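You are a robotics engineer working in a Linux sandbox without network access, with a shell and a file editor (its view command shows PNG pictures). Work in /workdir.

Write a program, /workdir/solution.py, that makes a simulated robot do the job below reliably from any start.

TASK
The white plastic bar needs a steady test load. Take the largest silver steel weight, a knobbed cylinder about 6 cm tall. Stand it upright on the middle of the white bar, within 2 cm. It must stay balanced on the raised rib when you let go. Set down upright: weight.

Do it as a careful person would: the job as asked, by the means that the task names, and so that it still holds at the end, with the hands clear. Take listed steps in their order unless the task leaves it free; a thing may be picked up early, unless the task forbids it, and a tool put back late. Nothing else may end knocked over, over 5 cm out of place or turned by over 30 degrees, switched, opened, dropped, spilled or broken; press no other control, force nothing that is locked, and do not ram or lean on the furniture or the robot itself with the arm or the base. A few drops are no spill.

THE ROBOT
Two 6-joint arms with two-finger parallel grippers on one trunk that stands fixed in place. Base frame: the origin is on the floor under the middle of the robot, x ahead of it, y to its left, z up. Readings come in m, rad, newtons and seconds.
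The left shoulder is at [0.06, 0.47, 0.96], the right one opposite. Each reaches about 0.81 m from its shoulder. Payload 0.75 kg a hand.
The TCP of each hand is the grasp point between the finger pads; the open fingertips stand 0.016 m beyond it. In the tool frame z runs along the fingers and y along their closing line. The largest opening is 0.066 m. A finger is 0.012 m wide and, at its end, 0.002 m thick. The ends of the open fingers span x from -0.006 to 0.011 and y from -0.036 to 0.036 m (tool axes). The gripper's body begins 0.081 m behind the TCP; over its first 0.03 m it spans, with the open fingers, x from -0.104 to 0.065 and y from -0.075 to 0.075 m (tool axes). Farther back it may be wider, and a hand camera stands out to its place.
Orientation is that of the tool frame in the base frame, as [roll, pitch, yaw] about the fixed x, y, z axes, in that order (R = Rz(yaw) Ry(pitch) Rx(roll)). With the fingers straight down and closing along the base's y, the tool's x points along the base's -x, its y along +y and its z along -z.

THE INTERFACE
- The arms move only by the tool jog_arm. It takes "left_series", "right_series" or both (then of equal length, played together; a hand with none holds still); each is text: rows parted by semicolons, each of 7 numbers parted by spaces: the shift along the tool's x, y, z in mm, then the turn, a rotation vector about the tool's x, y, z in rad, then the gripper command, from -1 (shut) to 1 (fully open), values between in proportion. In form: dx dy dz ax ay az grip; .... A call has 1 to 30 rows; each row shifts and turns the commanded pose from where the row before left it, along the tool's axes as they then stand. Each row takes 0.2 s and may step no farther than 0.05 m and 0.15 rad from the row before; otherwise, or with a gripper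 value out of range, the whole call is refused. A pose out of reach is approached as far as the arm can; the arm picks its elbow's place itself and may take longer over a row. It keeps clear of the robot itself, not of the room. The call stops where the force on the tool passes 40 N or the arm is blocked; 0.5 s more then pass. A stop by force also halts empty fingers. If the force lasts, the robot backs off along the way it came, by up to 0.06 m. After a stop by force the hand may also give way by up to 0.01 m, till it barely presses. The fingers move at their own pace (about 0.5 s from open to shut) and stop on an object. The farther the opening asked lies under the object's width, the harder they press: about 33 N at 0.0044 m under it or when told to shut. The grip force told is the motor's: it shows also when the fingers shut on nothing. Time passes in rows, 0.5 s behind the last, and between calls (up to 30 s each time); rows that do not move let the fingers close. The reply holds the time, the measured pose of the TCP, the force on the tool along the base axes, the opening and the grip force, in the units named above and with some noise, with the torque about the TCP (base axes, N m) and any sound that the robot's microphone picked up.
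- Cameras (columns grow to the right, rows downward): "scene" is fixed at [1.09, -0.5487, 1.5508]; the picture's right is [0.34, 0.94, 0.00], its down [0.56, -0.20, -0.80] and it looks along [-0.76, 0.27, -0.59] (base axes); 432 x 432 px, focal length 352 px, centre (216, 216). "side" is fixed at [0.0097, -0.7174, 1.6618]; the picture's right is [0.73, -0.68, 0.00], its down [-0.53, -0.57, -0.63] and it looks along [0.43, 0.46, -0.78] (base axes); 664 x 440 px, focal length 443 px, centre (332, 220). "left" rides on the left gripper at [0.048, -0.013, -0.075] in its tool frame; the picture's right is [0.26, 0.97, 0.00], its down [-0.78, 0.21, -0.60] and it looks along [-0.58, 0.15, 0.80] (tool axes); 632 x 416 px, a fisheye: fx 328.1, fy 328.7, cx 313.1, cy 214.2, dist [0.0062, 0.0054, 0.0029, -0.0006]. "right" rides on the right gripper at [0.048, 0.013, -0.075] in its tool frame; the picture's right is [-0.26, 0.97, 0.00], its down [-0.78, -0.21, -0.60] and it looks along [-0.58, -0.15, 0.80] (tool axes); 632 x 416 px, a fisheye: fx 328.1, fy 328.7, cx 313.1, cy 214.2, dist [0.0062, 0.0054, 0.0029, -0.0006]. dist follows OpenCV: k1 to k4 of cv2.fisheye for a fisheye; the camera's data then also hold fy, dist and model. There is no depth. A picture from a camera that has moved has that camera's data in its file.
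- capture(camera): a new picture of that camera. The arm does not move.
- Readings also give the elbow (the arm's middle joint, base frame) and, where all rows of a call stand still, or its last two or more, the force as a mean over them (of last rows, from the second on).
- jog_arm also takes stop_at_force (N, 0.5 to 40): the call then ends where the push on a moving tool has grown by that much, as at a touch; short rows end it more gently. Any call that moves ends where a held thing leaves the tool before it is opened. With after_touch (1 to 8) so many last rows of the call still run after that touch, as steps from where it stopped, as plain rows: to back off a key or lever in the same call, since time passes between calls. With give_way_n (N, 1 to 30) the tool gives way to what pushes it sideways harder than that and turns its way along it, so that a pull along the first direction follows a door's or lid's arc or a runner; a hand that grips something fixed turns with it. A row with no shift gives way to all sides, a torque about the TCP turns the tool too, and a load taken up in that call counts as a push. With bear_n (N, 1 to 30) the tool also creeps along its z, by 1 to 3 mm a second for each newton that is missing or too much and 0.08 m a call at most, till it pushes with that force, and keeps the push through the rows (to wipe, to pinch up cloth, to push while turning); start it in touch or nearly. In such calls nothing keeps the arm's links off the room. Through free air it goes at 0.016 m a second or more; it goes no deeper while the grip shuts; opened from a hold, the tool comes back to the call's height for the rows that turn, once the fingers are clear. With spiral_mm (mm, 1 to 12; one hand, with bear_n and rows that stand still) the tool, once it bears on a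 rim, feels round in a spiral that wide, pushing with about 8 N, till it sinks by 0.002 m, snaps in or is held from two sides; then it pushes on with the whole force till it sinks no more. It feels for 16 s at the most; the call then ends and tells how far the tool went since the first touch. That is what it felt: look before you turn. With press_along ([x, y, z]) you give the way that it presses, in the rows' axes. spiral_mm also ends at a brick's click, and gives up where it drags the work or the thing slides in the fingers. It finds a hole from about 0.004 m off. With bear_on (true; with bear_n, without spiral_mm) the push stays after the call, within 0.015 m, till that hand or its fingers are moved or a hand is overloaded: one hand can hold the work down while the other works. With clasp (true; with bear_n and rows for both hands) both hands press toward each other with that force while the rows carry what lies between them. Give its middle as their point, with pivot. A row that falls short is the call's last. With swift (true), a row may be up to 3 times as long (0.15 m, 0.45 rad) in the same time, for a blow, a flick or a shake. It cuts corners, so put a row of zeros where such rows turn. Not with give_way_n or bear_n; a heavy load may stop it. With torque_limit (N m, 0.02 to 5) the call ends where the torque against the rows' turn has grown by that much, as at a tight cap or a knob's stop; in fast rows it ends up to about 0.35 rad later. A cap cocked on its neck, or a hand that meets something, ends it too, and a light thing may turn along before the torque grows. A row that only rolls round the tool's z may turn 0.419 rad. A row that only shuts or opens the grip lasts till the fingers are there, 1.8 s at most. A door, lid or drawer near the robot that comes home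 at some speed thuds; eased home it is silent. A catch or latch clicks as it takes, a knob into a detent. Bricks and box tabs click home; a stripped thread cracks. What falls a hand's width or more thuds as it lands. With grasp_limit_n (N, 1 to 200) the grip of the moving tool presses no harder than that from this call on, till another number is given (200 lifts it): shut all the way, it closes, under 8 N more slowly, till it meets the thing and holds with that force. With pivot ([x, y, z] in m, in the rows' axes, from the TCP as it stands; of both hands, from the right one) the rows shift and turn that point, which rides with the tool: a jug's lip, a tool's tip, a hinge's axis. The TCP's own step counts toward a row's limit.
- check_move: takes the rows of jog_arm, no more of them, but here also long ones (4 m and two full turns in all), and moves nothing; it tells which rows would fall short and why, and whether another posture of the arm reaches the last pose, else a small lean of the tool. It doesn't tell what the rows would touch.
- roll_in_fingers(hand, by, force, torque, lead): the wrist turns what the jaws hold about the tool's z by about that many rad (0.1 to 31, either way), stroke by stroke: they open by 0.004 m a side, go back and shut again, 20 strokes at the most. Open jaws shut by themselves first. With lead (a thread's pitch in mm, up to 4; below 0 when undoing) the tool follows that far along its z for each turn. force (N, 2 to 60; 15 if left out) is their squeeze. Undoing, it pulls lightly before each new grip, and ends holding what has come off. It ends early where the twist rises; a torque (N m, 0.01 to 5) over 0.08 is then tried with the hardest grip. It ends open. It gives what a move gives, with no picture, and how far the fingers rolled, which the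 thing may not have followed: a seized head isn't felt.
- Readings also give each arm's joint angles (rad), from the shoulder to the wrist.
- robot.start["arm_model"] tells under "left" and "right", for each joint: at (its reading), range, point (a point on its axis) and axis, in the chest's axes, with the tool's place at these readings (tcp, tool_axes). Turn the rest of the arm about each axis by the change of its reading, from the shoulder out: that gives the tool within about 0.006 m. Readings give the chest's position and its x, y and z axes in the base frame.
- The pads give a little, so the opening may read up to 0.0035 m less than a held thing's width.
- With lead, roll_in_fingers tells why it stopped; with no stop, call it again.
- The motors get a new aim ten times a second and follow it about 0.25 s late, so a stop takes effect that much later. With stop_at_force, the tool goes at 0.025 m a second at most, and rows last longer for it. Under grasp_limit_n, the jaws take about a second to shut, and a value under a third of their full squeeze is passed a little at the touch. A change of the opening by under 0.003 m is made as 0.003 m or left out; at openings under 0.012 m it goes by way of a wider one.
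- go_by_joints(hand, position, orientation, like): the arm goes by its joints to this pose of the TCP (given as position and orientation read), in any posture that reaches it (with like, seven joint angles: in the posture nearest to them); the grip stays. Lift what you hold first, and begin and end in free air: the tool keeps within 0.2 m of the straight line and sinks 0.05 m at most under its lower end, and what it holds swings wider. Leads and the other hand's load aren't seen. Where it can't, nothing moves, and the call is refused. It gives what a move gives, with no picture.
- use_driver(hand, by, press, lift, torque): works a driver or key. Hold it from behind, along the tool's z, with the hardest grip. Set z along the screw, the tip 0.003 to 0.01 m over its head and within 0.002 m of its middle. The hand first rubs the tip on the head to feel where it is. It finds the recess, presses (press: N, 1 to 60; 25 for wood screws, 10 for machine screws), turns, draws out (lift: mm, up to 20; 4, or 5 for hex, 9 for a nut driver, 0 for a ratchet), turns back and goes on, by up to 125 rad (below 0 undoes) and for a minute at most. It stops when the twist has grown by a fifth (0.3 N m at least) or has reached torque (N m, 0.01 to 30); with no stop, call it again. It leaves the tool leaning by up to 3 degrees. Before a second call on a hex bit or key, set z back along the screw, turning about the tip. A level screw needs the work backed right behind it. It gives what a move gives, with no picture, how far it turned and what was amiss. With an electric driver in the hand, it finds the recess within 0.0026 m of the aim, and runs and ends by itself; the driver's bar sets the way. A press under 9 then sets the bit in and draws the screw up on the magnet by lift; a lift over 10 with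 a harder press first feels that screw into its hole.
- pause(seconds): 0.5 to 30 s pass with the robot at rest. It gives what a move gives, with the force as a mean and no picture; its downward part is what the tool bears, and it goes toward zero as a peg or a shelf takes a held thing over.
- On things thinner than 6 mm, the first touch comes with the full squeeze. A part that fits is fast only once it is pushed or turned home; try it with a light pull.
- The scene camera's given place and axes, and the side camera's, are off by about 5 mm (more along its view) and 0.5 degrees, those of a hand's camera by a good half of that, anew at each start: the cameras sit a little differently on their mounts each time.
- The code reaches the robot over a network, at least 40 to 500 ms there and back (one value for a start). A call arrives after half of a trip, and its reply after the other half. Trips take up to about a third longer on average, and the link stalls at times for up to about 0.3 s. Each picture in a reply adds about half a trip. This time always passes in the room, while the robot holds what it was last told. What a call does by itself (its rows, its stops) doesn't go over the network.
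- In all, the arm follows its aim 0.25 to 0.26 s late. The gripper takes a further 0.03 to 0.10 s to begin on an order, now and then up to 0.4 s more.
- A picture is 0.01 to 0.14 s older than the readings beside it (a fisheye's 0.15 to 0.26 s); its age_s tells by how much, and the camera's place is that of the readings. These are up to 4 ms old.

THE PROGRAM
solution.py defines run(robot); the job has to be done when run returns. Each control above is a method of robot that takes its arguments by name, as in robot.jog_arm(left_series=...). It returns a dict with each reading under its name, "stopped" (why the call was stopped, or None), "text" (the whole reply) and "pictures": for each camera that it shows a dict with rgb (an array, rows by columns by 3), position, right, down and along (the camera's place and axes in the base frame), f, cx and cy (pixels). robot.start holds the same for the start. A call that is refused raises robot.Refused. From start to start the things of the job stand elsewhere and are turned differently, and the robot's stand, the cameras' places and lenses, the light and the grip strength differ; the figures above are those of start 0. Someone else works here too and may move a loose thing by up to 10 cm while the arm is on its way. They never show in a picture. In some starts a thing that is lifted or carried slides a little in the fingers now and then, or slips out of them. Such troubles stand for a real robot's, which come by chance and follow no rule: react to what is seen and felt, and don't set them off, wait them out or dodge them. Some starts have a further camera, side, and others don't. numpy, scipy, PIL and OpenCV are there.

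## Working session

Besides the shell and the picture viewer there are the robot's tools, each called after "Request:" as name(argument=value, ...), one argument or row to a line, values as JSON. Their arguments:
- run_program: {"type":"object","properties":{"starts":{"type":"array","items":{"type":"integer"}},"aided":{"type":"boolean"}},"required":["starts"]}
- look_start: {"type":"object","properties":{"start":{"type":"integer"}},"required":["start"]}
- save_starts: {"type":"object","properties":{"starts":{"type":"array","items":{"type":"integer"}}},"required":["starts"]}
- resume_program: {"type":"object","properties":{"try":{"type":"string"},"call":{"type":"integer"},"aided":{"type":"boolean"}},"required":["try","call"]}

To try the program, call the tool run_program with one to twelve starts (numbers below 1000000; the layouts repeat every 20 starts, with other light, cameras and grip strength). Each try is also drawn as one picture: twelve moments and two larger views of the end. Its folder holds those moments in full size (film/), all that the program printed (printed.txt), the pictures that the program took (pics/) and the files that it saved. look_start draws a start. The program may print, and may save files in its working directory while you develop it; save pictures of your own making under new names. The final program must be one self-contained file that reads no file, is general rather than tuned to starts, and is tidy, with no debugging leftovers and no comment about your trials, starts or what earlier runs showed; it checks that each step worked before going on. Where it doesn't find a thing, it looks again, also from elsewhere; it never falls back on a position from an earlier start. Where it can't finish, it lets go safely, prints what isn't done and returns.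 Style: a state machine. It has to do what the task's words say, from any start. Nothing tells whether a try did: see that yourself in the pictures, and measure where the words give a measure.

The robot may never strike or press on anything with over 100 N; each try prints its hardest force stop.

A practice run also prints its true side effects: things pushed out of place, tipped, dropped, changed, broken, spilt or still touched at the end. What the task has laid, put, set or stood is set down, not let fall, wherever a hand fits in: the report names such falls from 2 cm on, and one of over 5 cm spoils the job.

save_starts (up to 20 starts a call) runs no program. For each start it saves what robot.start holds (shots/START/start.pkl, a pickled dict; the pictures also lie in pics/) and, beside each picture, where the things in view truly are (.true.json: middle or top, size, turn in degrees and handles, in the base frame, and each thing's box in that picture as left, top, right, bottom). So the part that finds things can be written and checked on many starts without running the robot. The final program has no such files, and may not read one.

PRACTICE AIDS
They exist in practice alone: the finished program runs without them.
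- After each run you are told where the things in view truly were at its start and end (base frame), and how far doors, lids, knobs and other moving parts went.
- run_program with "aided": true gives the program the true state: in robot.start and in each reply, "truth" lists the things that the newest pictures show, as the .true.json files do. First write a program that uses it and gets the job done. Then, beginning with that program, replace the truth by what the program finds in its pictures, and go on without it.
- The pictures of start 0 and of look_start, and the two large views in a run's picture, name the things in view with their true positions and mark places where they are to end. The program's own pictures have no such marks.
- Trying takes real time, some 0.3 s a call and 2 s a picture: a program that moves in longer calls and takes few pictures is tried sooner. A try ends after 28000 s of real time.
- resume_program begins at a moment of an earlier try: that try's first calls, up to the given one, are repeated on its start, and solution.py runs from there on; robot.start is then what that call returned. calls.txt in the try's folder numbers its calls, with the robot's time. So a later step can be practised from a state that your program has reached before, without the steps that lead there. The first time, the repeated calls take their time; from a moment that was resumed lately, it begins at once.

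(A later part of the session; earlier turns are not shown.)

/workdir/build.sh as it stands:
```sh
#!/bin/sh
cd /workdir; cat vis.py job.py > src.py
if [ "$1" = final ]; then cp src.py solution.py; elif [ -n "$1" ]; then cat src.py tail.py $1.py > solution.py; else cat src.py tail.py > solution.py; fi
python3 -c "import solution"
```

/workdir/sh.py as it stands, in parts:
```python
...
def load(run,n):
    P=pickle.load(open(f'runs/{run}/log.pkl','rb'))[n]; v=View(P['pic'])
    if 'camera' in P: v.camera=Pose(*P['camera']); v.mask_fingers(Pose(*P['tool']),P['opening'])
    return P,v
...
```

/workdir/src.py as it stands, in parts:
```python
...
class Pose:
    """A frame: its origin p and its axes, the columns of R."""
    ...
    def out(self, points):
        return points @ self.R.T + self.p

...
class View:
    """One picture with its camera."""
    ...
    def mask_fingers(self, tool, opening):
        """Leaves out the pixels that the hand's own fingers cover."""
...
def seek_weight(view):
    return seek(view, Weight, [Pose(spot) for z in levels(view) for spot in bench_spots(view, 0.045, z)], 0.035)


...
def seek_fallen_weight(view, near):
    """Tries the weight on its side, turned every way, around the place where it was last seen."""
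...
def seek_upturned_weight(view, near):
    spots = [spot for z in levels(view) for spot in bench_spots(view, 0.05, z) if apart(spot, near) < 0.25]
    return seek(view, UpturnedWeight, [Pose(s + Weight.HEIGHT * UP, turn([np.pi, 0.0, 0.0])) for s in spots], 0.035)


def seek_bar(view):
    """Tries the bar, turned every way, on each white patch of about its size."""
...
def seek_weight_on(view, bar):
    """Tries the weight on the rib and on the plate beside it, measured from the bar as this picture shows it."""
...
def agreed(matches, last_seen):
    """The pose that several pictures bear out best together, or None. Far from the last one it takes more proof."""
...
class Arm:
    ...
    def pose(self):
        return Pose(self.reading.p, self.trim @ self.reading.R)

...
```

```bash
cd /workdir && sed -n 420,900p job.py
```

```text
    def __init__(self, arm, lean, yaw, along):
        self.arm, self.lean, self.along = arm, lean, along
        self.grip = Pose([along, 0.0, Bar.HEIGHT + 0.006], turn(yaw * UP) @ turn([0.0, np.pi - lean, 0.0]))

    def grasp(self, bar):
        return bar @ self.grip

    def cost(self, bar, home, weight, views):
        """Low for an easy reach and a steep hand; infinite if the weight is in the way."""
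        first, last = self.grasp(bar), self.grasp(home)
        onward = self.arm.path(first, last, 0.03, 0.2) + way_in(last)
        points = np.vstack([tool.out(GRIPPER) for tool in way_in(first) + onward] + [bar.p, home.p])
        if any(apart(point, weight.p) < 0.08 for point in points if point[2] < bar.p[2] + Weight.HEIGHT + 0.02):
            return np.inf
        return (max(strain_of(self.arm, first, onward, bar), FULL_STRETCH) + clutter([first, last], bar, views)
                + 0.03 * abs(self.lean) + 0.2 * abs(self.along))


def best_fetching(arms, bar, home, weight, views):
    """The easiest way to take the bar back, or None."""
    choices = itertools.product(arms, np.radians(range(-50, 51, 10)), (0.0, np.pi), (0.0, -0.03, 0.03))
    costs = {way: way.cost(bar, home, weight, views) for way in itertools.starmap(Fetching, choices)}
    return min((way for way in costs if costs[way] < np.inf), key=costs.get, default=None)


# ---------------------------------------------------------------- the job

class State(enum.Enum):
    SURVEY = "find the weight and the bar"
    PLAN = "choose an arm"
    APPROACH = "bring the fingers round the weight"
    GRASP = "grip the weight"
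    CARRY = "carry the weight"
    ALIGN = "bring the weight over the bar"
    LOWER = "lower the weight onto the rib"
    RELEASE = "let go of the weight"
    CHECK = "see that the weight stays on the rib"
    TURN_UP = "turn the fallen weight"
    FETCH_BAR = "put the bar back in its place"
    PUT_BACK = "take the weight away from the bar"
    SET_ASIDE = "set the weight down on the bench"
    RECOVER = "get the hand clear"
    DONE = "done"
    GIVE_UP = "give up"


class Job:
    """The state machine: each state is the method of its name, which gives the next state."""

    VISITS = 20     # to any one state, at the most

    def __init__(self, robot):
        self.robot = robot
        self.arms = [Arm(robot, "left"), Arm(robot, "right")]
        self.fixed_cameras = [name for name in robot.start["pictures"] if name not in ("left", "right")]
        self.stance = Stance(self.arms[0])
        self.weight = self.bar = None
        self.bar_home = None        # the bar's pose before anything was touched
        self.held = None            # the weight's pose in the tool frame
        self.origin = None          # the weight's pose before it was picked up
        self.stopover = None        # where the weight is left for the other arm
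        self.bar_doubt = FIRST_DOUBT
        self.setbacks = 0           # since the weight was picked up
        self.failed = []            # grasps that left the weight where it is
        self.visits = collections.Counter()

    @property
    def arm(self):
        return self.stance.arm

    @property
    def seat(self):
        return self.bar.out(Bar.HEIGHT * UP)

    @property
    def bar_astray(self):
        return apart(self.bar.p, self.bar_home.p) > 0.03 or abs(self.bar.R[:, 0] @ self.bar_home.R[:, 0]) < np.cos(0.3)

    @property
    def clearance(self):
        """Of the weight over the bench."""
        return Weight.lowest(self.weight) - Weight.lowest(self.origin)

    @property
    def grips_body(self):
        return self.arm.holds and -0.0045 < self.arm.opening - 2 * Weight.RADIUS < 0.002

    @property
    def seated(self):
        along, across, height = self.bar.into(self.weight.p)
        return (abs(along) < 0.018 and abs(across) < 0.005 and abs(height - Bar.HEIGHT) < 0.009
                and angle_between(self.weight.axis, UP) < 0.06)

    def run(self):
        state = State.SURVEY
        while state not in (State.DONE, State.GIVE_UP):
            self.visits[state] += 1
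            if self.visits[state] > self.VISITS:
                print(f"Tried too often to {state.value}.")
                break
            try:
                state = getattr(self, state.name.lower())()
            except (Hindered, self.robot.Refused) as reason:
                print(f"Hindered while trying to {state.value}: {reason}")
                state = State.RECOVER
        self.finish(state is State.DONE)

    def finish(self, done):
        """Leaves nothing in the fingers and the hand clear, and says how things stand."""
        for step in (self.put_back, self.set_aside, self.set_aside):
            with contextlib.suppress(Hindered, self.robot.Refused):
                if self.arm.holds:
                    step()
        with contextlib.suppress(Hindered, self.robot.Refused):
            if not self.arm.holds:
                self.park(self.arm)
        print("The weight stands on the middle of the rib." if done else "Not done: the weight is not on the rib.")
        if self.bar is not None and self.bar_astray:
            print("The bar was last seen away from where it first lay.")

    # -------- seeing

    def fixed_views(self):
        return [View(self.robot.capture(camera=name)["pictures"][name]) for name in self.fixed_cameras]

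    def all_views(self):
        return self.fixed_views() + [arm.look() for arm in self.arms]

    def bench_views(self):
        return [(view, bench_grey(view)) for view in self.all_views()]

    def see_resting_weight(self, doubt):
        """Looks at the weight on the bench with the hand's camera."""
        weight = follow(self.arm.look(), Weight, self.weight, doubt)
        if weight is not None:
            self.weight = self.arm.level_by(weight) @ weight
        return weight is not None

    def see_held_weight(self, view):
        """Finds how the weight sits in the fingers, where it may have slid or swung. True if it sits firmly."""
        if not self.grips_body:
            return False
        guess = self.arm.pose @ self.held
        match = track(view, Weight, guess, 0.004, 0.03)
        for slid, lean in ((0.0, 0.1), (0.012, 0.1), (0.006, 0.25)):
            if match.score < 0.5:
                match = best_of([match, track(view, Weight, guess.shifted(-slid * UP), 0.012, lean)])
        if match.score < (0.38 if np.linalg.norm(match.pose.p - guess.p) < 0.003 else 0.45):
            return False
        self.weight, self.held = match.pose, self.arm.pose.inverse() @ match.pose
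        return self.weight.into(self.arm.pose.p)[2] < 0.051

    def see_bar(self, view):
        bar = follow(view, Bar, self.bar, self.bar_doubt, [(Weight, self.weight)])
        if bar is not None:
            change = self.arm.level_by(bar)
            self.bar, self.weight, self.bar_doubt = change @ bar, change @ self.weight, 0.005
        return bar is not None

    def see_resting_bar(self, doubt):
        self.bar_doubt = doubt
        return self.see_bar(self.arm.look())

    def stands_on_rib(self, doubt):
        view = self.arm.look()
        weight = follow(view, Weight, self.weight, doubt)
        if weight is None:
            return False
        self.weight, self.bar_doubt = weight, doubt
        return self.see_bar(view) and self.seated

    # -------- moving

    @staticmethod
    def park(arm, bearing=0.0):
        """Takes the empty hand up and in, with the fingers straight down."""
        goal = arm.tool_at(arm.place(bearing, 0.30, TRAVEL_Z + 0.08), 0.0)
        if np.linalg.norm(arm.reading.p - goal.p) > 0.04 or angle_between(arm.pose.axis, goal.axis) > 0.2:
            with contextlib.suppress(Hindered):
                arm.rise_to(TRAVEL_Z - 0.02)
            arm.trim = np.eye(3)
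            arm.travel(goal)

    def take_stance(self, stance, point):
        """Gets the other arm out of the way, and this one ready to go to the point."""
        self.stance = stance
        for arm in self.arms:
            if arm is not self.arm:
                self.park(arm)
        if angle_between(self.arm.pose.axis, -UP) > 0.2:
            self.park(self.arm, self.arm.bearing(point))

    def close_in(self, thing, see, doubt):
        """Goes to the grasp by short steps and looks after each, as a thing may be moved at any time."""
        arm = self.arm
        arm.set_grip(Arm.OPEN)
        first = way_in(self.stance.grasp(thing()))[0]
        arm.move(first.shifted((TRAVEL_Z - first.p[2]) * UP), 0.15)
        for back, up, tolerance in STATIONS:
            for _ in range(4):
                before, goal = arm.pose.p, station(self.stance.grasp(thing()), back, up)
                arm.move(goal if up > 0.02 else Pose(goal.p, arm.attitude))
                if not see(max(doubt, 0.004 + 0.12 * np.linalg.norm(arm.pose.p - before))):
                    return False
                doubt = 0.0
                goal = station(self.stance.grasp(thing()), back, up)
                if up < 0.05 and arm.upthrust > 12 and arm.pose.p[2] > max(before[2] - 0.0015, goal.p[2] + 0.002):
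                    raise Hindered("the hand rests on something")
                if np.linalg.norm(goal.p - arm.pose.p) < tolerance:
                    break
        return np.linalg.norm(goal.p - arm.pose.p) < 0.007

    def lift_to(self, clearance):
        self.arm.rise_by(clearance - self.clearance)
        self.weight = self.arm.pose @ self.held

    def carry_to(self, base, speed=0.07):
        """Moves the hand so that the held weight is upright with its underside at base."""
        attitude = turn(self.arm.sweep(self.weight.p, base)) @ self.arm.attitude
        if angle_between(attitude @ self.held.axis, UP) > 0.03:
            attitude = swing(attitude @ self.held.axis, UP) @ attitude
        self.arm.move(Pose(base - attitude @ self.held.p, attitude), speed)
        self.weight = self.arm.pose @ self.held

    def back_off(self):
        self.arm.rise_by(0.02)
        self.arm.shift(0.03 * UP - 0.08 * level(self.arm.pose.axis), 0.05)

    # -------- the states

    def survey(self):
        """Looks from where the hands are, then from one lookout after another."""
        for lookout in (None, 0.0, 0.7, 1.2, -0.5):
            if lookout is not None:
                for arm in self.arms:
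                    self.park(arm, -np.sign(arm.shoulder[1]) * lookout)
            views = self.all_views()
            bar = agreed([match for view in views for match in seek_bar(view)], self.bar)
            if bar is None:
                continue
            matches = [match for view in views for match in seek_weight(view)]
            if self.weight is not None and sum(match.score > 0.55 for match in matches) < 2:
                for view in views:
                    matches += seek_fallen_weight(view, self.weight.p) + seek_upturned_weight(view, self.weight.p)
                    matches += seek_weight_on(view, bar)
            weight = agreed([m for m in matches if Bar.distance(bar, m.pose.out(Weight.MIDDLE)) > 0.01], self.weight)
            if weight is not None:
                self.weight, self.bar = weight, bar
                if self.held is None:
                    self.bar_home = bar
                return State.DONE if self.seated else State.PLAN
        print("The weight or the bar is not to be found.")
        return State.GIVE_UP

    def plan(self):
        """One arm does it all if it can; else it takes the weight to where the other arm reaches well."""
        if self.bar_astray and not fallen(self.weight) and self.visits[State.FETCH_BAR] < 4:
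            return State.FETCH_BAR
        again = self.origin is not None and apart(self.origin.p, self.weight.p) < 0.02
        self.failed = self.failed + [self.stance.grasp(self.origin)] if again else []
        self.origin, self.stopover = self.weight, None
        if fallen(self.weight):
            views = self.bench_views()
            stance, strain = best_righting(self.arms, self.weight, self.bar, self.bar_home, views, self.failed)
        else:
            stance, strain = best_stance(self.arms, self.weight.p, self.seat, self.bar)
            if strain > EASY_STRETCH:
                relay = best_relay(self.arms, self.weight.p, self.bar, self.bench_views())
                if relay[1] < strain - 0.01:
                    stance, strain, self.stopover = relay
        if strain == np.inf:
            print("No way to move the weight shows from here; looking again.")
            for arm in self.arms:
                self.park(arm)
            return State.SURVEY
        self.take_stance(stance, self.weight.p)
        return State.APPROACH

    def approach(self):
        doubt = FIRST_DOUBT + 0.015 * min(len(self.failed), 2)
        return State.GRASP if self.close_in(lambda: self.weight, self.see_resting_weight, doubt) else State.RECOVER

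    def grasp(self):
        self.origin, self.setbacks = self.weight, 0
        self.held = self.arm.pose.inverse() @ self.weight
        self.arm.set_grip(0.0)
        if self.see_held_weight(self.arm.look()) and angle_between(self.weight.axis, self.origin.axis) < 0.15:
            return State.TURN_UP if fallen(self.origin) else State.CARRY
        self.arm.set_grip(Arm.OPEN)
        return State.RECOVER

    def carry(self):
        """Takes the weight to the stopover or just short of the rib's middle, and never higher than it need be."""
        goal = self.seat - 0.01 * self.arm.outward(self.seat) if self.stopover is None else self.stopover
        for _ in range(14):
            way, room = level(goal - self.weight.p), apart(self.weight.p, self.bar.p) - BAR_ZONE
            step, height = way / (1 + np.linalg.norm(way) // (BAR_ZONE + 0.025)), CARRY_GAP
            if any(apart(self.weight.p + t * step, self.bar.p) < BAR_ZONE for t in (0.0, 0.5, 1.0)):
                step, height = (room * unit(way), height) if room > 0.02 else (step, CROSSING)
            if self.grips_body:
                self.lift_to(height)
            if not self.see_held_weight(self.arm.look()):
                return State.RECOVER
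            if np.linalg.norm(way) < 0.015 and self.clearance < height + 0.01:
                return State.ALIGN if self.stopover is None else State.SET_ASIDE
            if self.clearance > height - 0.006:
                self.carry_to(self.weight.p + step + (height - self.clearance) * UP)
            elif room > -0.01:      # it is too far out to be lifted
                self.carry_to(self.weight.p - 0.02 * self.arm.outward(self.weight.p) + 0.01 * UP)
        return State.RECOVER

    def align(self):
        """Finds the bar from close by and brings the weight over its middle."""
        self.bar_doubt = FIRST_DOUBT + 0.01 * self.setbacks
        for _ in range(6):
            view = self.arm.look()
            if not (self.see_held_weight(view) and self.see_bar(view)):
                return State.RECOVER
            way = self.seat + CARRY_GAP * UP - self.weight.p
            if way[2] > 0.006:
                self.arm.rise_by(way[2])
            elif np.linalg.norm(way[:2]) < 0.02:
                return State.LOWER
            else:
                self.carry_to(self.weight.p + way, 0.05)
                self.bar_doubt += 0.12 * np.linalg.norm(way)
        return State.RECOVER

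    def lower(self):
        """Steers the weight's middle over the rib's middle line while it sinks."""
        for _ in range(40):
            view = self.arm.look()
            if not (self.see_held_weight(view) and self.see_bar(view)):
                return State.RECOVER
            along, across, _ = self.bar.into(self.weight.out(Weight.MIDDLE))
            if Weight.lowest(self.weight) < self.seat[2] + 0.0006:
                if abs(across) < 0.0025 and abs(along) < 0.012 and angle_between(self.weight.axis, UP) < 0.09:
                    return State.RELEASE
                self.lift_to(self.clearance + 0.012)
            along, across, gap = self.bar.into(self.weight.p) - Bar.HEIGHT * UP
            centred = abs(across) < 0.001 + 0.3 * gap and abs(along) < 0.005 + 0.3 * gap
            sink = np.clip(0.4 * gap, 0.002, 0.012) if centred else 0.0
            self.carry_to(self.weight.p - 0.8 * self.bar.R @ [along, across, 0.0] - sink * UP)
        return State.RECOVER

    def release(self):
        """Loosens the grip a little first, so that a weight that starts to tip can be caught again."""
        arm = self.arm
        arm.set_grip(arm.opening + 0.005)
        if not self.stands_on_rib(0.005):
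            arm.set_grip(0.0)
            return State.RECOVER
        arm.set_grip(Arm.OPEN)
        self.back_off()
        return State.CHECK

    def check(self):
        """Gives the weight time to fall, and looks again with a steeper hand if the first look isn't enough."""
        arm = self.arm
        self.robot.pause(seconds=2.0)
        if self.stands_on_rib(0.015):
            return State.DONE
        arm.rise_by(0.02)
        arm.move(arm.tool_at(arm.pose.p, 0.4))
        if self.stands_on_rib(FIRST_DOUBT):
            return State.DONE
        self.park(arm, arm.bearing(self.weight.p))
        return State.SURVEY

    def turn_up(self):
        """Lifts the fallen weight and turns it on its way to the spot, then mends what the turn lacks."""
        arm, height = self.arm, Weight.lowest(self.origin) + TURNING_HEIGHT
        turned = self.stance.turning(self.origin) @ self.stance.grasp(self.origin).R
        arm.rise_to(height)
        if not self.see_held_weight(arm.look()):
            return State.RECOVER
        arm.move(Pose(np.r_[self.stance.spot[:2], height], turned))
        if not self.see_held_weight(arm.look()):
            return State.RECOVER
        if angle_between(self.weight.axis, UP) < 0.6:
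            arm.move(Pose(arm.pose.p, settling(self.weight) @ turned))
        return State.SET_ASIDE

    def fetch_bar(self):
        """Takes a bar that was knocked away by its rib and lays it back. The next survey shows where it lies."""
        home = self.bar_home
        if home.R[:, 0] @ self.bar.R[:, 0] < 0:
            home = home.turned(turn(np.pi * UP), home.p)
        home = Pose(np.r_[home.p[:2], self.bar.p[2]], home.R)
        change = self.bar.inverse() @ home
        stance = best_fetching(self.arms, self.bar, home, self.weight, self.bench_views())
        if stance is None:
            return State.PLAN
        self.take_stance(stance, self.bar.p)
        if self.close_in(lambda: self.bar, self.see_resting_bar, FIRST_DOUBT):
            arm = self.arm
            goal = self.bar @ change @ self.bar.inverse() @ arm.pose
            try:
                arm.set_grip(0.0)
                arm.rise_by(0.008)
                arm.move(goal.shifted(0.008 * UP), 0.04)
                arm.move(goal, 0.04)
            finally:
                arm.set_grip(Arm.OPEN)
        return State.RECOVER

    def put_back(self):
        """Needs no picture: the hand goes so high that the weight clears the rib even if it hangs by its knob."""
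        arm = self.arm
        if apart(arm.pose.p, self.bar.p) < BAR_ZONE:
            arm.rise_to(Weight.lowest(self.origin) + CROSSING + 0.05)
            grasp = self.stance.grasp(self.origin)
            arm.move(Pose(np.r_[grasp.p[:2], arm.pose.p[2]], grasp.R))
        return State.SET_ASIDE

    def set_aside(self):
        """Lowers the weight and lets go on two of three signs: the hand lags, it is low, it is pushed up."""
        arm, lost = self.arm, 0.0
        for _ in range(30):
            self.weight = arm.pose @ self.held
            sink, before, eased = np.clip(0.5 * self.clearance, 0.004, 0.012), arm.pose.p[2], arm.upthrust > -2
            arm.shift(-sink * UP)
            sunk = before - arm.pose.p[2]
            lost = lost + sink - sunk if eased and sunk < 0.4 * sink else 0.0
            if not arm.holds or sum([lost > 0.007, self.clearance < 0.015, arm.upthrust > 10]) >= 2:
                break
        else:
            if self.clearance > 0.005:
                return State.RECOVER
        arm.set_grip(Arm.OPEN)
        self.weight = self.weight.turned(settling(self.weight), self.weight.p)
        self.weight = self.weight.shifted(-self.clearance * UP)
        self.back_off()
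        return State.PLAN if self.see_resting_weight(0.02) else State.RECOVER

    def recover(self):
        """An empty hand gets clear and starts anew. A full one tries again, or else sets the weight down."""
        arm = self.arm
        if self.weight is None:
            return State.SURVEY
        if not arm.holds:
            with contextlib.suppress(Hindered):
                if arm.grip < Arm.OPEN:
                    arm.rise_by(0.02)
                    arm.set_grip(Arm.OPEN)
                if arm.pose.p[2] < TRAVEL_Z - 0.05:
                    self.back_off()
            self.park(arm, arm.bearing(self.weight.p))
            return State.SURVEY
        self.setbacks += 1
        if self.setbacks > 3 or not self.grips_body:
            return State.PUT_BACK if self.setbacks < 6 else State.SET_ASIDE
        arm.rise_by(0.012)
        view = arm.look()
        if not self.see_held_weight(view):
            return State.PUT_BACK
        if fallen(self.origin):
            return State.TURN_UP
        self.bar_doubt = FIRST_DOUBT + 0.01 * self.setbacks
        if apart(self.weight.p, self.bar.p) < BAR_ZONE and not self.see_bar(view):
            self.bar = agreed([m for v in self.fixed_views() + [view] for m in seek_bar(v)], self.bar) or self.bar
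            if self.arm.stretch(self.stance.tool(self.seat)) > FULL_STRETCH:
                return State.PUT_BACK
        return State.CARRY


def run(robot):
    Job(robot).run()
```

```bash
cd /workdir && cat r7.py && cat tail.py && cat drop.py && cat knock.py && ls
```

```text
import pickle,glob,numpy as np,re,sys,time
from src import *
def mk(p):
    v=View(p['pic'])
    if 'camera' in p: v.camera=Pose(*p['camera']); v.mask_fingers(Pose(*p['tool']),p['opening'])
    return v
n=0
for d in sorted(glob.glob('runs/0*'))[::-1]:
    try: P=pickle.load(open(d+'/log.pkl','rb')); L=open(d+'/out.txt').read().split('\n')
    except Exception: continue
    if not P or not isinstance(P,list) or not isinstance(P[0],dict): continue
    cur=None; C=[]
    for p in P:
        for t in p.get('truth') or []:
            if t['name']=='500 g test weight': cur=(np.array(t['centre']),t.get('tilt'))
        C.append(cur)
    # surveys after the first: a 'pic N right' line followed by 'seek Bar'
    for k,l in enumerate(L[:-1]):
        m=re.match(r'\s+pic (\d+) right',l)
        if not m or 'seek Bar' not in L[k+1]: continue
        j=int(m[1])
        if j<5 or C[j] is None or (C[j][1] and 60<C[j][1]<120): continue
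        sc=[float(x) for l2 in L[k+1:k+9] if 'seek Weight' in l2 for x in re.findall(r'\((\d\.\d+),',l2)]
        if sum(x>.57 for x in sc)>=2: continue
        i=j-3 if P[j-3]['cam']=='scene' else j-2
        views=[mk(p) for p in P[i:j+1]]; c=C[j][0]; last=Pose([c[0]+.03,c[1]-.04,.8])
        bar=agreed([m for v in views for m in seek_bar(v)],None)
        if bar is None: continue
        M=[m for v in views for m in seek_weight(v)]; U=best_of(M).score; F=[]
        for v in views: F+=seek_fallen_weight(v,last.p); M+=seek_upturned_weight(v,last.p)+seek_weight_on(v,bar)
        w=agreed([m for m in M+F if Bar.distance(bar,m.pose.out(Weight.MIDDLE))>.01],last)
        print(d[5:],i,c,C[j][1],'upright %.2f lying %.2f'%(U,best_of(F).score),None if w is None else ('%.0f mm'%(1000*np.linalg.norm(w.out(Weight.MIDDLE)-c)),w.axis[2].round(1)),flush=True)


# ==== practice logging
import pickle as _pk, time as _tm
_T=[];_P=[];_S={}
def _o(*a): _T.append(' '.join(map(str,a)))
def _mm(v): return (np.asarray(v)*1000).round(1).tolist()
class _Robot:
    def __init__(s,r): s.r=r; s.start=r.start; s.Refused=r.Refused; s.truth(r.start)
    def truth(s,rep):
        for t in rep.get('truth') or []:
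            if t['name']=='500 g test weight': _S['w']=np.array(t['centre']);_S['t']=t.get('tilt')
            if t['name']=='white bar': _S['b']=np.array(t['centre']);_S['y']=t.get('yaw')
    def capture(s,camera):
        rep=s.r.capture(camera=camera); s.truth(rep); _S['n']=_S.get('n',0)+1
        _P.append(dict(cam=camera,pic=rep['pictures'][camera],truth=rep.get('truth'),calls=[]))
        _o('  pic',len(_P)-1,camera,'call',_S['n'],*(['TRUE w',_S['w'],'tilt',_S['t'],'w-seat',((_S['w']-_S['b'])*1000-[0,0,50]).round().tolist(),'bar',_S['b'],_S['y']] if rep.get('truth') else []))
        return rep
    def __getattr__(s,n):
        f=getattr(s.r,n)
        def g(**k):
            rep=f(**k); _S['n']=_S.get('n',0)+1; _S['rep']=rep
            for l in rep.get('text','').split('\n'):
                if 'reach' in l or 'sound' in l or 'heard' in l or 'stopped' in l or 'thud' in l: _o('  !!',l)
            return rep
        return g
def _wrap(owner,name,after):
    f=owner[name] if isinstance(owner,dict) else getattr(owner,name)
    def g(*a,**k):
        r=None
        try:
            r=f(*a,**k); return r
        finally: after(r,*a,**k)
    if isinstance(owner,dict): owner[name]=g
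    else: setattr(owner,name,g)
def _moved(r,a,goal,*x):
    rep=_S['rep']; s,b=a.stretch(a.reading),a.joints[5]
    _o('  move',a.side[0],'t',rep['clock'],'at',a.reading.p.round(3).tolist(),'miss',_mm(a.reading.p-goal.p),'lead',_mm(a.aim.p-a.reading.p),'rot',np.degrees(rotvec_of(a.pose.R@goal.R.T)).round(1).tolist(),'st %.3f bend %.0f'%(s,np.degrees(b)),'F',np.round(rep[a.side+'_contact_force']).tolist(),'w',a.opening,'j',np.round(rep[a.side+'_joint angles'][4:],2).tolist())
_wrap(Arm,'move',_moved)
_J=[]
def _played(r,a,poses):
    rep=_S['rep']; _J.append(dict(side=a.side,aim=(a.aim.p,a.aim.R),read=(a.reading.p,a.reading.R),q=a.joints,F=rep[a.side+'_contact_force'],M=rep[a.side+'_ft_torque'],holds=a.holds,n=len(poses),path=[(p.p,p.R) for p in poses],stopped=rep['stopped']))
_wrap(Arm,'play',_played)
_wrap(Arm,'set_grip',lambda r,a,o:_o('  grip',round(o,4),'->',a.opening,_S['rep'][a.side+'_grip_force']))
def _looked(v,a):
    _P[-1].update(camera=(v.camera.p,v.camera.R),tool=(a.pose.p,a.pose.R),opening=a.opening); v.n=len(_P)-1
_wrap(Arm,'look',_looked)
def _tracked(m,view,model,guess,reach,lean,others=()):
    if _S.get('seek'): return
    _o('    track',model.__name__,'reach %.3f lean %.2f score %.2f seen %.2f'%(reach,lean,m.score,m.seen),'shift',_mm(m.pose.p-guess.p),'turn %.1f'%np.degrees(angle_between(m.pose.axis,guess.axis)))
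    if hasattr(view,'n'): _P[view.n]['calls'].append((model.__name__,(guess.p,guess.R),reach,lean,(m.pose.p,m.pose.R),m.score))
_wrap(globals(),'track',_tracked)
def _seekwrap(f):
    def g(view,model,*a,**k):
        _S['seek']=1; r=f(view,model,*a,**k); _S['seek']=0
        _o('    seek',model.__name__,[(round(m.score,2),m.pose.p.round(3).tolist()) for m in r[:3]]); return r
    return g
seek=_seekwrap(seek)
_sfw=seek_fallen_weight
def seek_fallen_weight(view,near):
    _S['seek']=1; r=_sfw(view,near); _S['seek']=0
    _o('    seek FallenWeight',[(round(m.score,2),m.pose.out(Weight.MIDDLE).round(3).tolist()+[round(np.degrees(np.arctan2(m.pose.axis[1],m.pose.axis[0])))]) for m in r[:3]]); return r
def _barseen(r,j,view):
    if r: _o('    rel',_mm(j.bar.into(j.weight.out(Weight.MIDDLE))-[0,0,.067]),'tilt %.1f'%np.degrees(angle_between(j.weight.axis,UP)),'trim',np.degrees(rotvec_of(j.arm.trim)).round(1).tolist())
_wrap(Job,'see_bar',_barseen)
_wrap(Job,'see_held_weight',lambda r,j,v:r and _o('    held',_mm(j.held.out(0.035*UP)),'axis',j.held.axis.round(3).tolist()))
_SEQ=[]
def _state(r,j,n=None):
    _SEQ.append(n); x=''
    if n=='fetch_bar' and isinstance(j.stance,Fetching): s=j.stance; x='%s lean %.0f along %.2f'%(j.arm.side,np.degrees(s.lean),s.along); _SEQ[-1]+='(%s)'%x
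    elif n=='plan' and r is not State.APPROACH: pass
    elif n=='plan' and isinstance(j.stance,Righting): s=j.stance; x='%s lean %.0f roll %.1f flip %d yaw %.0f spot %s'%(j.arm.side,np.degrees(s.lean),s.roll,s.flip,np.degrees(s.yaw),s.spot.round(3)); _SEQ[-1]+='(%s lean%.0f)'%(j.arm.side[0],np.degrees(s.lean))
    elif n=='plan': x='%s pitch %.0f swerve %.0f stop %s'%(j.arm.side,np.degrees(j.stance.pitch),np.degrees(j.stance.swerve),None if j.stopover is None else j.stopover.round(3)); _SEQ[-1]+='(%s%.0f/%.0f%s)'%(j.arm.side[0],np.degrees(j.stance.pitch),np.degrees(j.stance.swerve),'' if j.stopover is None else ' relay')
    _o('STATE',n,'->',r,x)
for _s in State:
    if hasattr(Job,_s.name.lower()) : _wrap(Job,_s.name.lower(),lambda r,j,n=_s.name.lower():_state(r,j,n))
def run(robot):
    try: Job(_Robot(robot)).run()
    finally:
        open('out.txt','w').write('\n'.join(_T)); _pk.dump(_P,open('log.pkl','wb')); _pk.dump(dict(J=_J,model=robot.start['arm_model'],chest=(robot.start['chest position'],robot.start['chest axes'])),open('joints.pkl','wb')); print(' '.join(_SEQ))


# ==== practice: let go over the bar once
_carry_to=Job.carry_to
def _dropping(j,base,speed=0.07):
    if 'dropped' not in _S and j.stopover is None and apart(base,j.bar.p)<0.03:
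        _S['dropped']=1
        k=int(abs(j.robot.start['left_joint angles'][0]*1000+j.robot.start['pictures']['scene']['position'][0]*1e4))%6
        d=(0.01,0.02,0.03,0.04,0.05,0.06)[k]
        goal=np.r_[(j.bar.p+d*unit(level(j.weight.p-j.bar.p)))[:2],base[2]]
        w=j.weight
        _carry_to(j,goal,speed); j.weight=w
        j.arm.look(); _o('DROP at',d); print('drop at',d)
        j.arm.set_grip(0.044); j.arm.look(); 
        j.arm.set_grip(0.044); j.robot.capture(camera='scene')
        j.arm.aim=j.arm.reading
        raise Hindered('dropped on purpose')
    return _carry_to(j,base,speed)
Job.carry_to=_dropping

# ==== practice only: lay the weight over after the first grasp
_carry=Job.carry
def _knock(j):
    if _S.get('knocked'): return _carry(j)
    _S['knocked']=1
    rng=np.random.default_rng(int(j.robot.start['pictures']['scene']['rgb'].sum()))
    a=j.arm; j.lift_to(0.035)
    j.carry_to(j.weight.p+level(j.bar.p-j.weight.p)*rng.uniform(0,.3)-[rng.uniform(0,.05),0,0])
    for _ in range(200):
        th=rng.uniform(0,2*np.pi); d=np.array([np.cos(th),np.sin(th),0])
        g=Pose(a.pose.p,turn(np.cross(UP,d)*0.8)@a.pose.R); low=Pose(np.r_[g.p[:2],.845],g.R)
        if all(a.stretch(p)<.57 and a.wrist_allows(p) for p in a.path(a.pose,g,.05,.1)) and low.out(GRIPPER)[:,2].min()>.803: break
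    print('knock toward %.0f'%np.degrees(th))
    a.move(g); a.shift((.848-a.pose.p[2])*UP); a.shift((.848-a.pose.p[2])*UP); a.set_grip(Arm.OPEN); a.shift(-0.05*a.pose.axis+0.04*UP)
    return State.RECOVER
Job.carry=_knock
a.py
b.py
build.sh
c1.py
c2.py
c3.py
c4.py
c5.py
cal.pkl
d1.py
d2.py
dev.py
drop.py
e1.py
e2.py
e3.py
ends.py
fits.pkl
fs.py
fz.py
jf.py
jl.pkl
jl.py
job.py
job_v1.py
job_v2.py
job_v3.py
job_v4.py
job_v5.py
job_v6.py
job_v7.py
job_v8.py
knock.py
lg.py
lying.pkl
mont.py
new1.py
ov.py
p1.py
p2.py
p3.py
p4.py
p5.py
p6.py
p7.py
pics
q1.py
q2.py
q3.py
q4.py
q5.py
q6.py
q7.py
q8.py
q9.py
r1.py
r2.py
r3.py
r4.pkl
r4.py
r5.py
r6.py
r7.py
res.py
runs
sh.py
shots
show.sh
solution.py
src.py
src_old.py
start0
t1.py
t2.py
t3.py
tail.py
test_gbj.py
v
vis.py
vis_v1.py
vis_v2.py
vis_v3.py
vis_v4.py
vis_v5.py
vis_v6.py
```

```bash
cd /workdir && cat r2.py && grep -n "seek\|STATE" runs/034_start11/out.txt | tail -80 | cut -c1-220
```

```text
import pickle,sys,time,numpy as np,importlib
M=importlib.import_module(sys.argv[1]); globals().update({k:v for k,v in vars(M).items() if not k.startswith('__')})
S=[s for s in pickle.load(open('lying.pkl','rb')) if s['c'][2]>.8]
for s in S:
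    if s['run']=='033_start11' and s['c'][0]<.38: s['axis']=np.array([-.99,.14,0])
    if s['run']=='031_start10': s['axis']=np.array([.95,-.3,0])
sel=eval(sys.argv[2]) if len(sys.argv)>2 else range(len(S))
def mk(p):
    v=View(p['pic'])
    if 'camera' in p: v.camera=Pose(*p['camera']); v.mask_fingers(Pose(*p['tool']),p['opening'])
    return v
def err(s,pose):
    a=s['axis']; d=apart(pose.out(Weight.MIDDLE),s['c'])
    if a is None:
        y=np.radians(s['yaw']+90); a=np.array([np.cos(y),np.sin(y),0]); e=np.degrees(angle_between(a,pose.axis)); return d*1000,min(e,180-e)
    return d*1000,np.degrees(angle_between(a,pose.axis))
ok=0;n=0;good=0
for k in sel:
    s=S[k]; t=time.time(); views=[mk(p) for p in s['pics']]
    bar=Pose([*s['bar'][0][:2],.8],turn(np.radians(s['bar'][1])*UP)); last=Pose([s['c'][0]+.03,s['c'][1]-.04,.8])
    ms=[];txt=''
    for v in views:
        m=[m for m in seek_fallen_weight(v,last.p) if Bar.distance(bar,m.pose.out(Weight.MIDDLE))>.01]; ms+=m
        T=[x for x in m if err(s,x.pose)[0]<(80 if v.on_hand else 25) and err(s,x.pose)[1]<25]; F=[x for x in m if x not in T]
        txt+=' %.2f/%.2f'%(best_of(T).score,best_of(F).score); good+=best_of(T).score>max(best_of(F).score,.4)
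    w=agreed(ms,last); e=err(s,w) if w else (999,999); n+=1; ok+=e[0]<35 and e[1]<20
    print(k,s['run'],s['i'],txt,'-> %.0f mm %.0f deg'%e,'' if e[0]<35 and e[1]<20 else 'BAD','%.0fs'%(time.time()-t),flush=True)
print(ok,n,'good views',good)
609:    seek Bar [(0.59, [0.723, -0.522, 0.794])]
610:    seek Weight [(0.52, [0.426, 0.333, 0.8]), (0.38, [0.785, 0.062, 0.8]), (0.37, [0.661, 0.107, 0.801])]
611:    seek Weight [(0.39, [0.744, 0.106, 0.797]), (0.38, [0.726, -0.205, 0.801]), (0.38, [0.629, -0.203, 0.801])]
612:    seek Weight [(0.63, [0.392, 0.305, 0.807]), (0.33, [0.844, 0.547, 0.78])]
613:    seek Weight [(0.51, [0.715, -0.34, 0.8]), (0.49, [0.694, -0.346, 0.822]), (0.48, [0.741, -0.335, 0.78])]
614:    seek FallenWeight [(0.23, [0.628, 0.308, 0.812, 120]), (0.21, [0.596, 0.155, 0.817, -104]), (0.2, [0.633, 0.311, 0.812, 135])]
615:    seek UpturnedWeight [(0.47, [0.429, 0.325, 0.864]), (0.28, [0.383, 0.388, 0.862]), (0.22, [0.21, 0.35, 0.862])]
642:    seek FallenWeight [(0.27, [0.6, 0.162, 0.823, 137]), (0.27, [0.272, 0.242, 0.816, -107]), (0.26, [0.602, 0.161, 0.824, -46])]
643:    seek UpturnedWeight [(0.32, [0.588, 0.17, 0.863]), (0.32, [0.292, 0.225, 0.863]), (0.24, [0.266, 0.256, 0.862])]
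670:    seek FallenWeight [(0.28, [0.643, 0.44, 0.818, 173]), (0.27, [0.668, 0.456, 0.797, -164]), (0.25, [0.62, 0.428, 0.855, 96])]
671:    seek UpturnedWeight [(0.55, [0.39, 0.312, 0.867]), (0.54, [0.409, 0.299, 0.822]), (0.21, [0.638, 0.422, 0.884])]
677:    seek FallenWeight []
678:    seek UpturnedWeight []
684:STATE survey -> State.PLAN 
689:STATE plan -> State.APPROACH left lean 50 roll 0.0 flip -1 yaw 0 spot [0.44  0.47  0.801]
717:STATE approach -> State.GRASP 
725:STATE grasp -> State.RECOVER 
731:STATE recover -> State.SURVEY 
736:    seek Bar [(0.51, [0.629, 0.129, 0.799]), (0.28, [0.622, 0.133, 0.799]), (0.24, [0.605, 0.143, 0.801])]
737:    seek Bar [(0.78, [0.615, 0.136, 0.802]), (0.47, [0.741, -0.54, 0.803]), (0.38, [0.746, -0.538, 0.8])]
738:    seek Bar [(0.22, [0.697, 0.298, 0.773]), (0.14, [0.718, 0.31, 0.781]), (0.1, [0.695, 0.339, 0.78])]
739:    seek Bar [(0.57, [0.723, -0.522, 0.794]), (0.52, [0.739, -0.53, 0.777])]
740:    seek Weight [(0.61, [0.423, 0.337, 0.798]), (0.39, [0.785, 0.062, 0.8]), (0.38, [0.844, -0.076, 0.799])]
741:    seek Weight [(0.43, [0.722, -0.206, 0.799]), (0.39, [0.744, 0.106, 0.797]), (0.37, [0.629, -0.203, 0.801])]
742:    seek Weight [(0.64, [0.395, 0.303, 0.805]), (0.32, [0.844, -0.009, 0.817])]
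743:    seek Weight [(0.53, [0.717, -0.34, 0.799]), (0.4, [0.724, -0.672, 0.778]), (0.34, [0.686, -0.485, 0.778])]
744:STATE survey -> State.PLAN 
745:STATE plan -> State.FETCH_BAR 
787:STATE fetch_bar -> State.RECOVER left lean 30 along 0.03
793:STATE recover -> State.SURVEY 
798:    seek Bar [(0.67, [0.566, 0.124, 0.8]), (0.28, [0.56, 0.124, 0.799]), (0.27, [0.576, 0.12, 0.801])]
799:    seek Bar [(0.82, [0.551, 0.131, 0.802]), (0.47, [0.741, -0.544, 0.8]), (0.31, [0.752, -0.536, 0.801])]
800:    seek Bar []
801:    seek Bar [(0.56, [0.724, -0.522, 0.793]), (0.54, [0.694, -0.521, 0.817]), (0.53, [0.74, -0.53, 0.777])]
802:    seek Weight [(0.59, [0.424, 0.333, 0.8]), (0.38, [0.796, 0.041, 0.802]), (0.37, [0.737, -0.373, 0.8])]
803:    seek Weight [(0.43, [0.743, 0.106, 0.797]), (0.39, [0.629, -0.203, 0.8]), (0.38, [0.727, -0.205, 0.801])]
804:    seek Weight [(0.62, [0.391, 0.302, 0.802]), (0.41, [0.854, -0.042, 0.779]), (0.38, [0.879, 0.407, 0.817])]
805:    seek Weight [(0.52, [0.718, -0.34, 0.799]), (0.5, [0.695, -0.345, 0.817]), (0.41, [0.724, -0.671, 0.779])]
806:STATE survey -> State.PLAN 
807:STATE plan -> State.APPROACH left pitch 45 swerve -12 stop None
817:STATE approach -> State.RECOVER 
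823:STATE recover -> State.SURVEY 
828:    seek Bar [(0.67, [0.566, 0.124, 0.8]), (0.27, [0.56, 0.124, 0.799]), (0.27, [0.576, 0.12, 0.801])]
829:    seek Bar [(0.82, [0.551, 0.131, 0.802]), (0.49, [0.741, -0.54, 0.803]), (0.33, [0.756, -0.54, 0.801])]
830:    seek Bar [(0.13, [0.688, 0.342, 0.775])]
831:    seek Bar [(0.57, [0.723, -0.522, 0.794]), (0.54, [0.693, -0.521, 0.817])]
832:    seek Weight [(0.54, [0.428, 0.327, 0.803]), (0.38, [0.785, 0.062, 0.8]), (0.38, [0.844, -0.076, 0.799])]
833:    seek Weight [(0.44, [0.743, 0.106, 0.797]), (0.42, [0.214, 0.139, 0.799]), (0.39, [0.629, -0.203, 0.8])]
834:    seek Weight [(0.63, [0.391, 0.302, 0.804]), (0.41, [0.792, -0.002, 0.821]), (0.4, [0.835, -0.026, 0.8])]
835:    seek Weight [(0.52, [0.717, -0.34, 0.799]), (0.32, [0.687, -0.485, 0.777]), (0.28, [0.703, -0.649, 0.798])]
836:    seek FallenWeight [(0.45, [0.592, 0.081, 0.814, -104]), (0.45, [0.583, 0.09, 0.827, -90]), (0.45, [0.586, 0.087, 0.824, 105])]
837:    seek UpturnedWeight [(0.51, [0.428, 0.328, 0.862]), (0.29, [0.383, 0.388, 0.861]), (0.26, [0.448, 0.36, 0.861])]
864:    seek FallenWeight [(0.4, [0.566, 0.166, 0.821, 91]), (0.37, [0.566, 0.157, 0.823, -90]), (0.33, [0.567, 0.102, 0.816, -90])]
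865:    seek UpturnedWeight [(0.38, [0.535, 0.171, 0.863]), (0.37, [0.216, 0.141, 0.862]), (0.35, [0.28, 0.177, 0.862])]
892:    seek FallenWeight [(0.37, [0.55, 0.095, 0.801, 88]), (0.28, [0.641, 0.232, 0.833, -58]), (0.26, [0.683, 0.224, 0.791, 104])]
893:    seek UpturnedWeight [(0.6, [0.389, 0.309, 0.861]), (0.47, [0.41, 0.303, 0.82]), (0.33, [0.504, 0.119, 0.869])]
899:    seek FallenWeight []
900:    seek UpturnedWeight []
906:STATE survey -> State.PLAN 
911:STATE plan -> State.APPROACH left lean 50 roll 0.0 flip -1 yaw 30 spot [0.485 0.406 0.801]
939:STATE approach -> State.GRASP 
947:STATE grasp -> State.RECOVER 
953:STATE recover -> State.SURVEY 
958:    seek Bar [(0.67, [0.566, 0.124, 0.8]), (0.24, [0.58, 0.12, 0.802]), (0.23, [0.568, 0.122, 0.801])]
959:    seek Bar [(0.82, [0.551, 0.131, 0.802]), (0.48, [0.741, -0.541, 0.802]), (0.37, [0.745, -0.536, 0.802])]
960:    seek Bar [(0.15, [0.72, 0.307, 0.78]), (0.07, [0.701, 0.296, 0.791]), (0.06, [0.683, 0.314, 0.79])]
961:    seek Bar [(0.56, [0.725, -0.522, 0.793]), (0.49, [0.71, -0.522, 0.806])]
962:    seek Weight [(0.65, [0.423, 0.336, 0.797]), (0.39, [0.785, 0.062, 0.8]), (0.38, [0.844, -0.076, 0.799])]
963:    seek Weight [(0.43, [0.743, 0.106, 0.797]), (0.39, [0.726, -0.205, 0.801]), (0.38, [0.722, -0.515, 0.801])]
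964:    seek Weight [(0.61, [0.397, 0.3, 0.806]), (0.29, [0.887, 0.463, 0.804])]
965:    seek Weight [(0.52, [0.717, -0.34, 0.799]), (0.5, [0.694, -0.345, 0.817]), (0.41, [0.724, -0.671, 0.779])]
966:STATE survey -> State.PLAN 
967:STATE plan -> State.APPROACH left pitch 45 swerve -12 stop None
992:STATE approach -> State.GRASP 
997:STATE grasp -> State.CARRY 
1015:STATE carry -> State.ALIGN 
1025:STATE align -> State.LOWER 
1073:STATE lower -> State.RELEASE 
1083:STATE release -> State.CHECK 
1096:STATE check -> State.DONE 
```

```bash
cd /workdir && cat > s1.py <<'E'
import pickle,glob,numpy as np,re,sys,time
S=[]
for d in sorted(glob.glob('runs/0*')):
    try: P=pickle.load(open(d+'/log.pkl','rb')); L=open(d+'/out.txt').read().split('\n')
    except Exception: continue
    if not P or not isinstance(P,list) or not isinstance(P[0],dict): continue
    cur=None; C=[]; bar=None
    for p in P:
        for t in p.get('truth') or []:
            if t['name']=='500 g test weight': cur=(np.array(t['centre']),t.get('tilt'),t.get('yaw'))
            if t['name']=='white bar': bar=(np.array(t['centre']),t.get('yaw'))
        C.append((cur,bar))
    for k,l in enumerate(L[:-1]):
        m=re.match(r'\s+pic (\d+) right',l)
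        if not m or 'seek Bar' not in L[k+1]: continue
        j=int(m[1])
        if C[j][0] is None or C[j][1] is None: continue
        i=j-3 if j>=3 and P[j-3]['cam']=='scene' else j-2
        S.append(dict(run=d[5:],i=i,j=j,w=C[j][0],bar=C[j][1],first=j<5))
print(len(S),sum(s['first'] for s in S))
import collections
print(collections.Counter((s['first'],round((s['w'][1] or 0)/45)*45) for s in S))
pickle.dump(S,open('surveys.pkl','wb'))
E
export OMP_NUM_THREADS=1; time python3 s1.py; ls shots | wc -l; ls shots/3 shots/3/pics; df -h /workdir | tail -1
```

```text
228 59
Counter({(False, 90): 79, (False, 0): 70, (True, 0): 57, (False, 180): 20, (True, 180): 2})
40
shots/3:
pics
start.pkl

shots/3/pics:
000_left.json
000_left.png
000_left.true.json
000_right.json
000_right.png
000_right.true.json
000_scene.json
000_scene.png
000_scene.true.json
000_side.json
000_side.png
000_side.true.json
/dev/vda        252G   11G   71G  13% /
real	0m9.749s
user	0m0.718s
sys	0m2.394s
```

```bash
cd /workdir && cat > s2.py <<'E'
import pickle,glob,numpy as np,re,sys,time,json
from src import *
def mk(p):
    v=View(p['pic'])
    if 'camera' in p: v.camera=Pose(*p['camera']); v.mask_fingers(Pose(*p['tool']),p['opening'])
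    return v
def pk(ms): return [(m.pose.p,m.pose.R,m.score,m.doubt) for m in ms]
S=pickle.load(open('surveys.pkl','rb')); out=[]; seen=set(); d0=None
for s in S:
    key=(s['run'],tuple(np.round(s['w'][0],2)),round((s['w'][1] or 0)/45))
    if key in seen: continue
    seen.add(key)
    if s['run']!=d0: P=pickle.load(open('runs/'+s['run']+'/log.pkl','rb')); d0=s['run']
    t=time.time()
    views=[mk(p) for p in P[s['i']:s['j']+1]]; c=s['w'][0]; last=Pose([c[0]+.03,c[1]-.04,.8])
    B=[seek_bar(v) for v in views]; bar=agreed([m for b in B for m in b],None)
    s['hand']=[v.on_hand for v in views]; s['cam']=[v.camera.p for v in views]
    s['B']=[pk(b) for b in B]; s['U']=[pk(seek_weight(v)) for v in views]
    if not s['first'] and bar is not None:
        s['F']=[pk(seek_fallen_weight(v,last.p)) for v in views]
        s['T']=[pk(seek_upturned_weight(v,last.p)) for v in views]
        s['O']=[pk(seek_weight_on(v,bar)) for v in views]
    out.append(s); print(len(out),s['run'],s['i'],'%.0fs'%(time.time()-t),flush=True)
    pickle.dump(out,open('surveys2.pkl','wb'))
E
export OMP_NUM_THREADS=1; ./build.sh; python3 s2.py > s2.txt 2>&1; tail -3 s2.txt
```

```text
Still running in the background as job /tmp/bash_jobs.1000/9c58a2117b01 (pid 8787).
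```

```bash
cd /workdir && tail -3 s2.txt; sleep 570; tail -2 s2.txt
```

```text
56 026_start1 20 36s
57 026_start1 36 35s
58 026_start2 0 11s
84 031_start10 29 34s
85 031_start11 0 8s
```

```bash
cd /workdir && tail -3 s2.txt; cat /tmp/bash_jobs.1000/9c58a2117b01/rc
```

```text
128 034_start14 0 11s
129 034_start14 20 38s
130 034_start14 75 26s
cat: /tmp/bash_jobs.1000/9c58a2117b01/rc: No such file or directory
```

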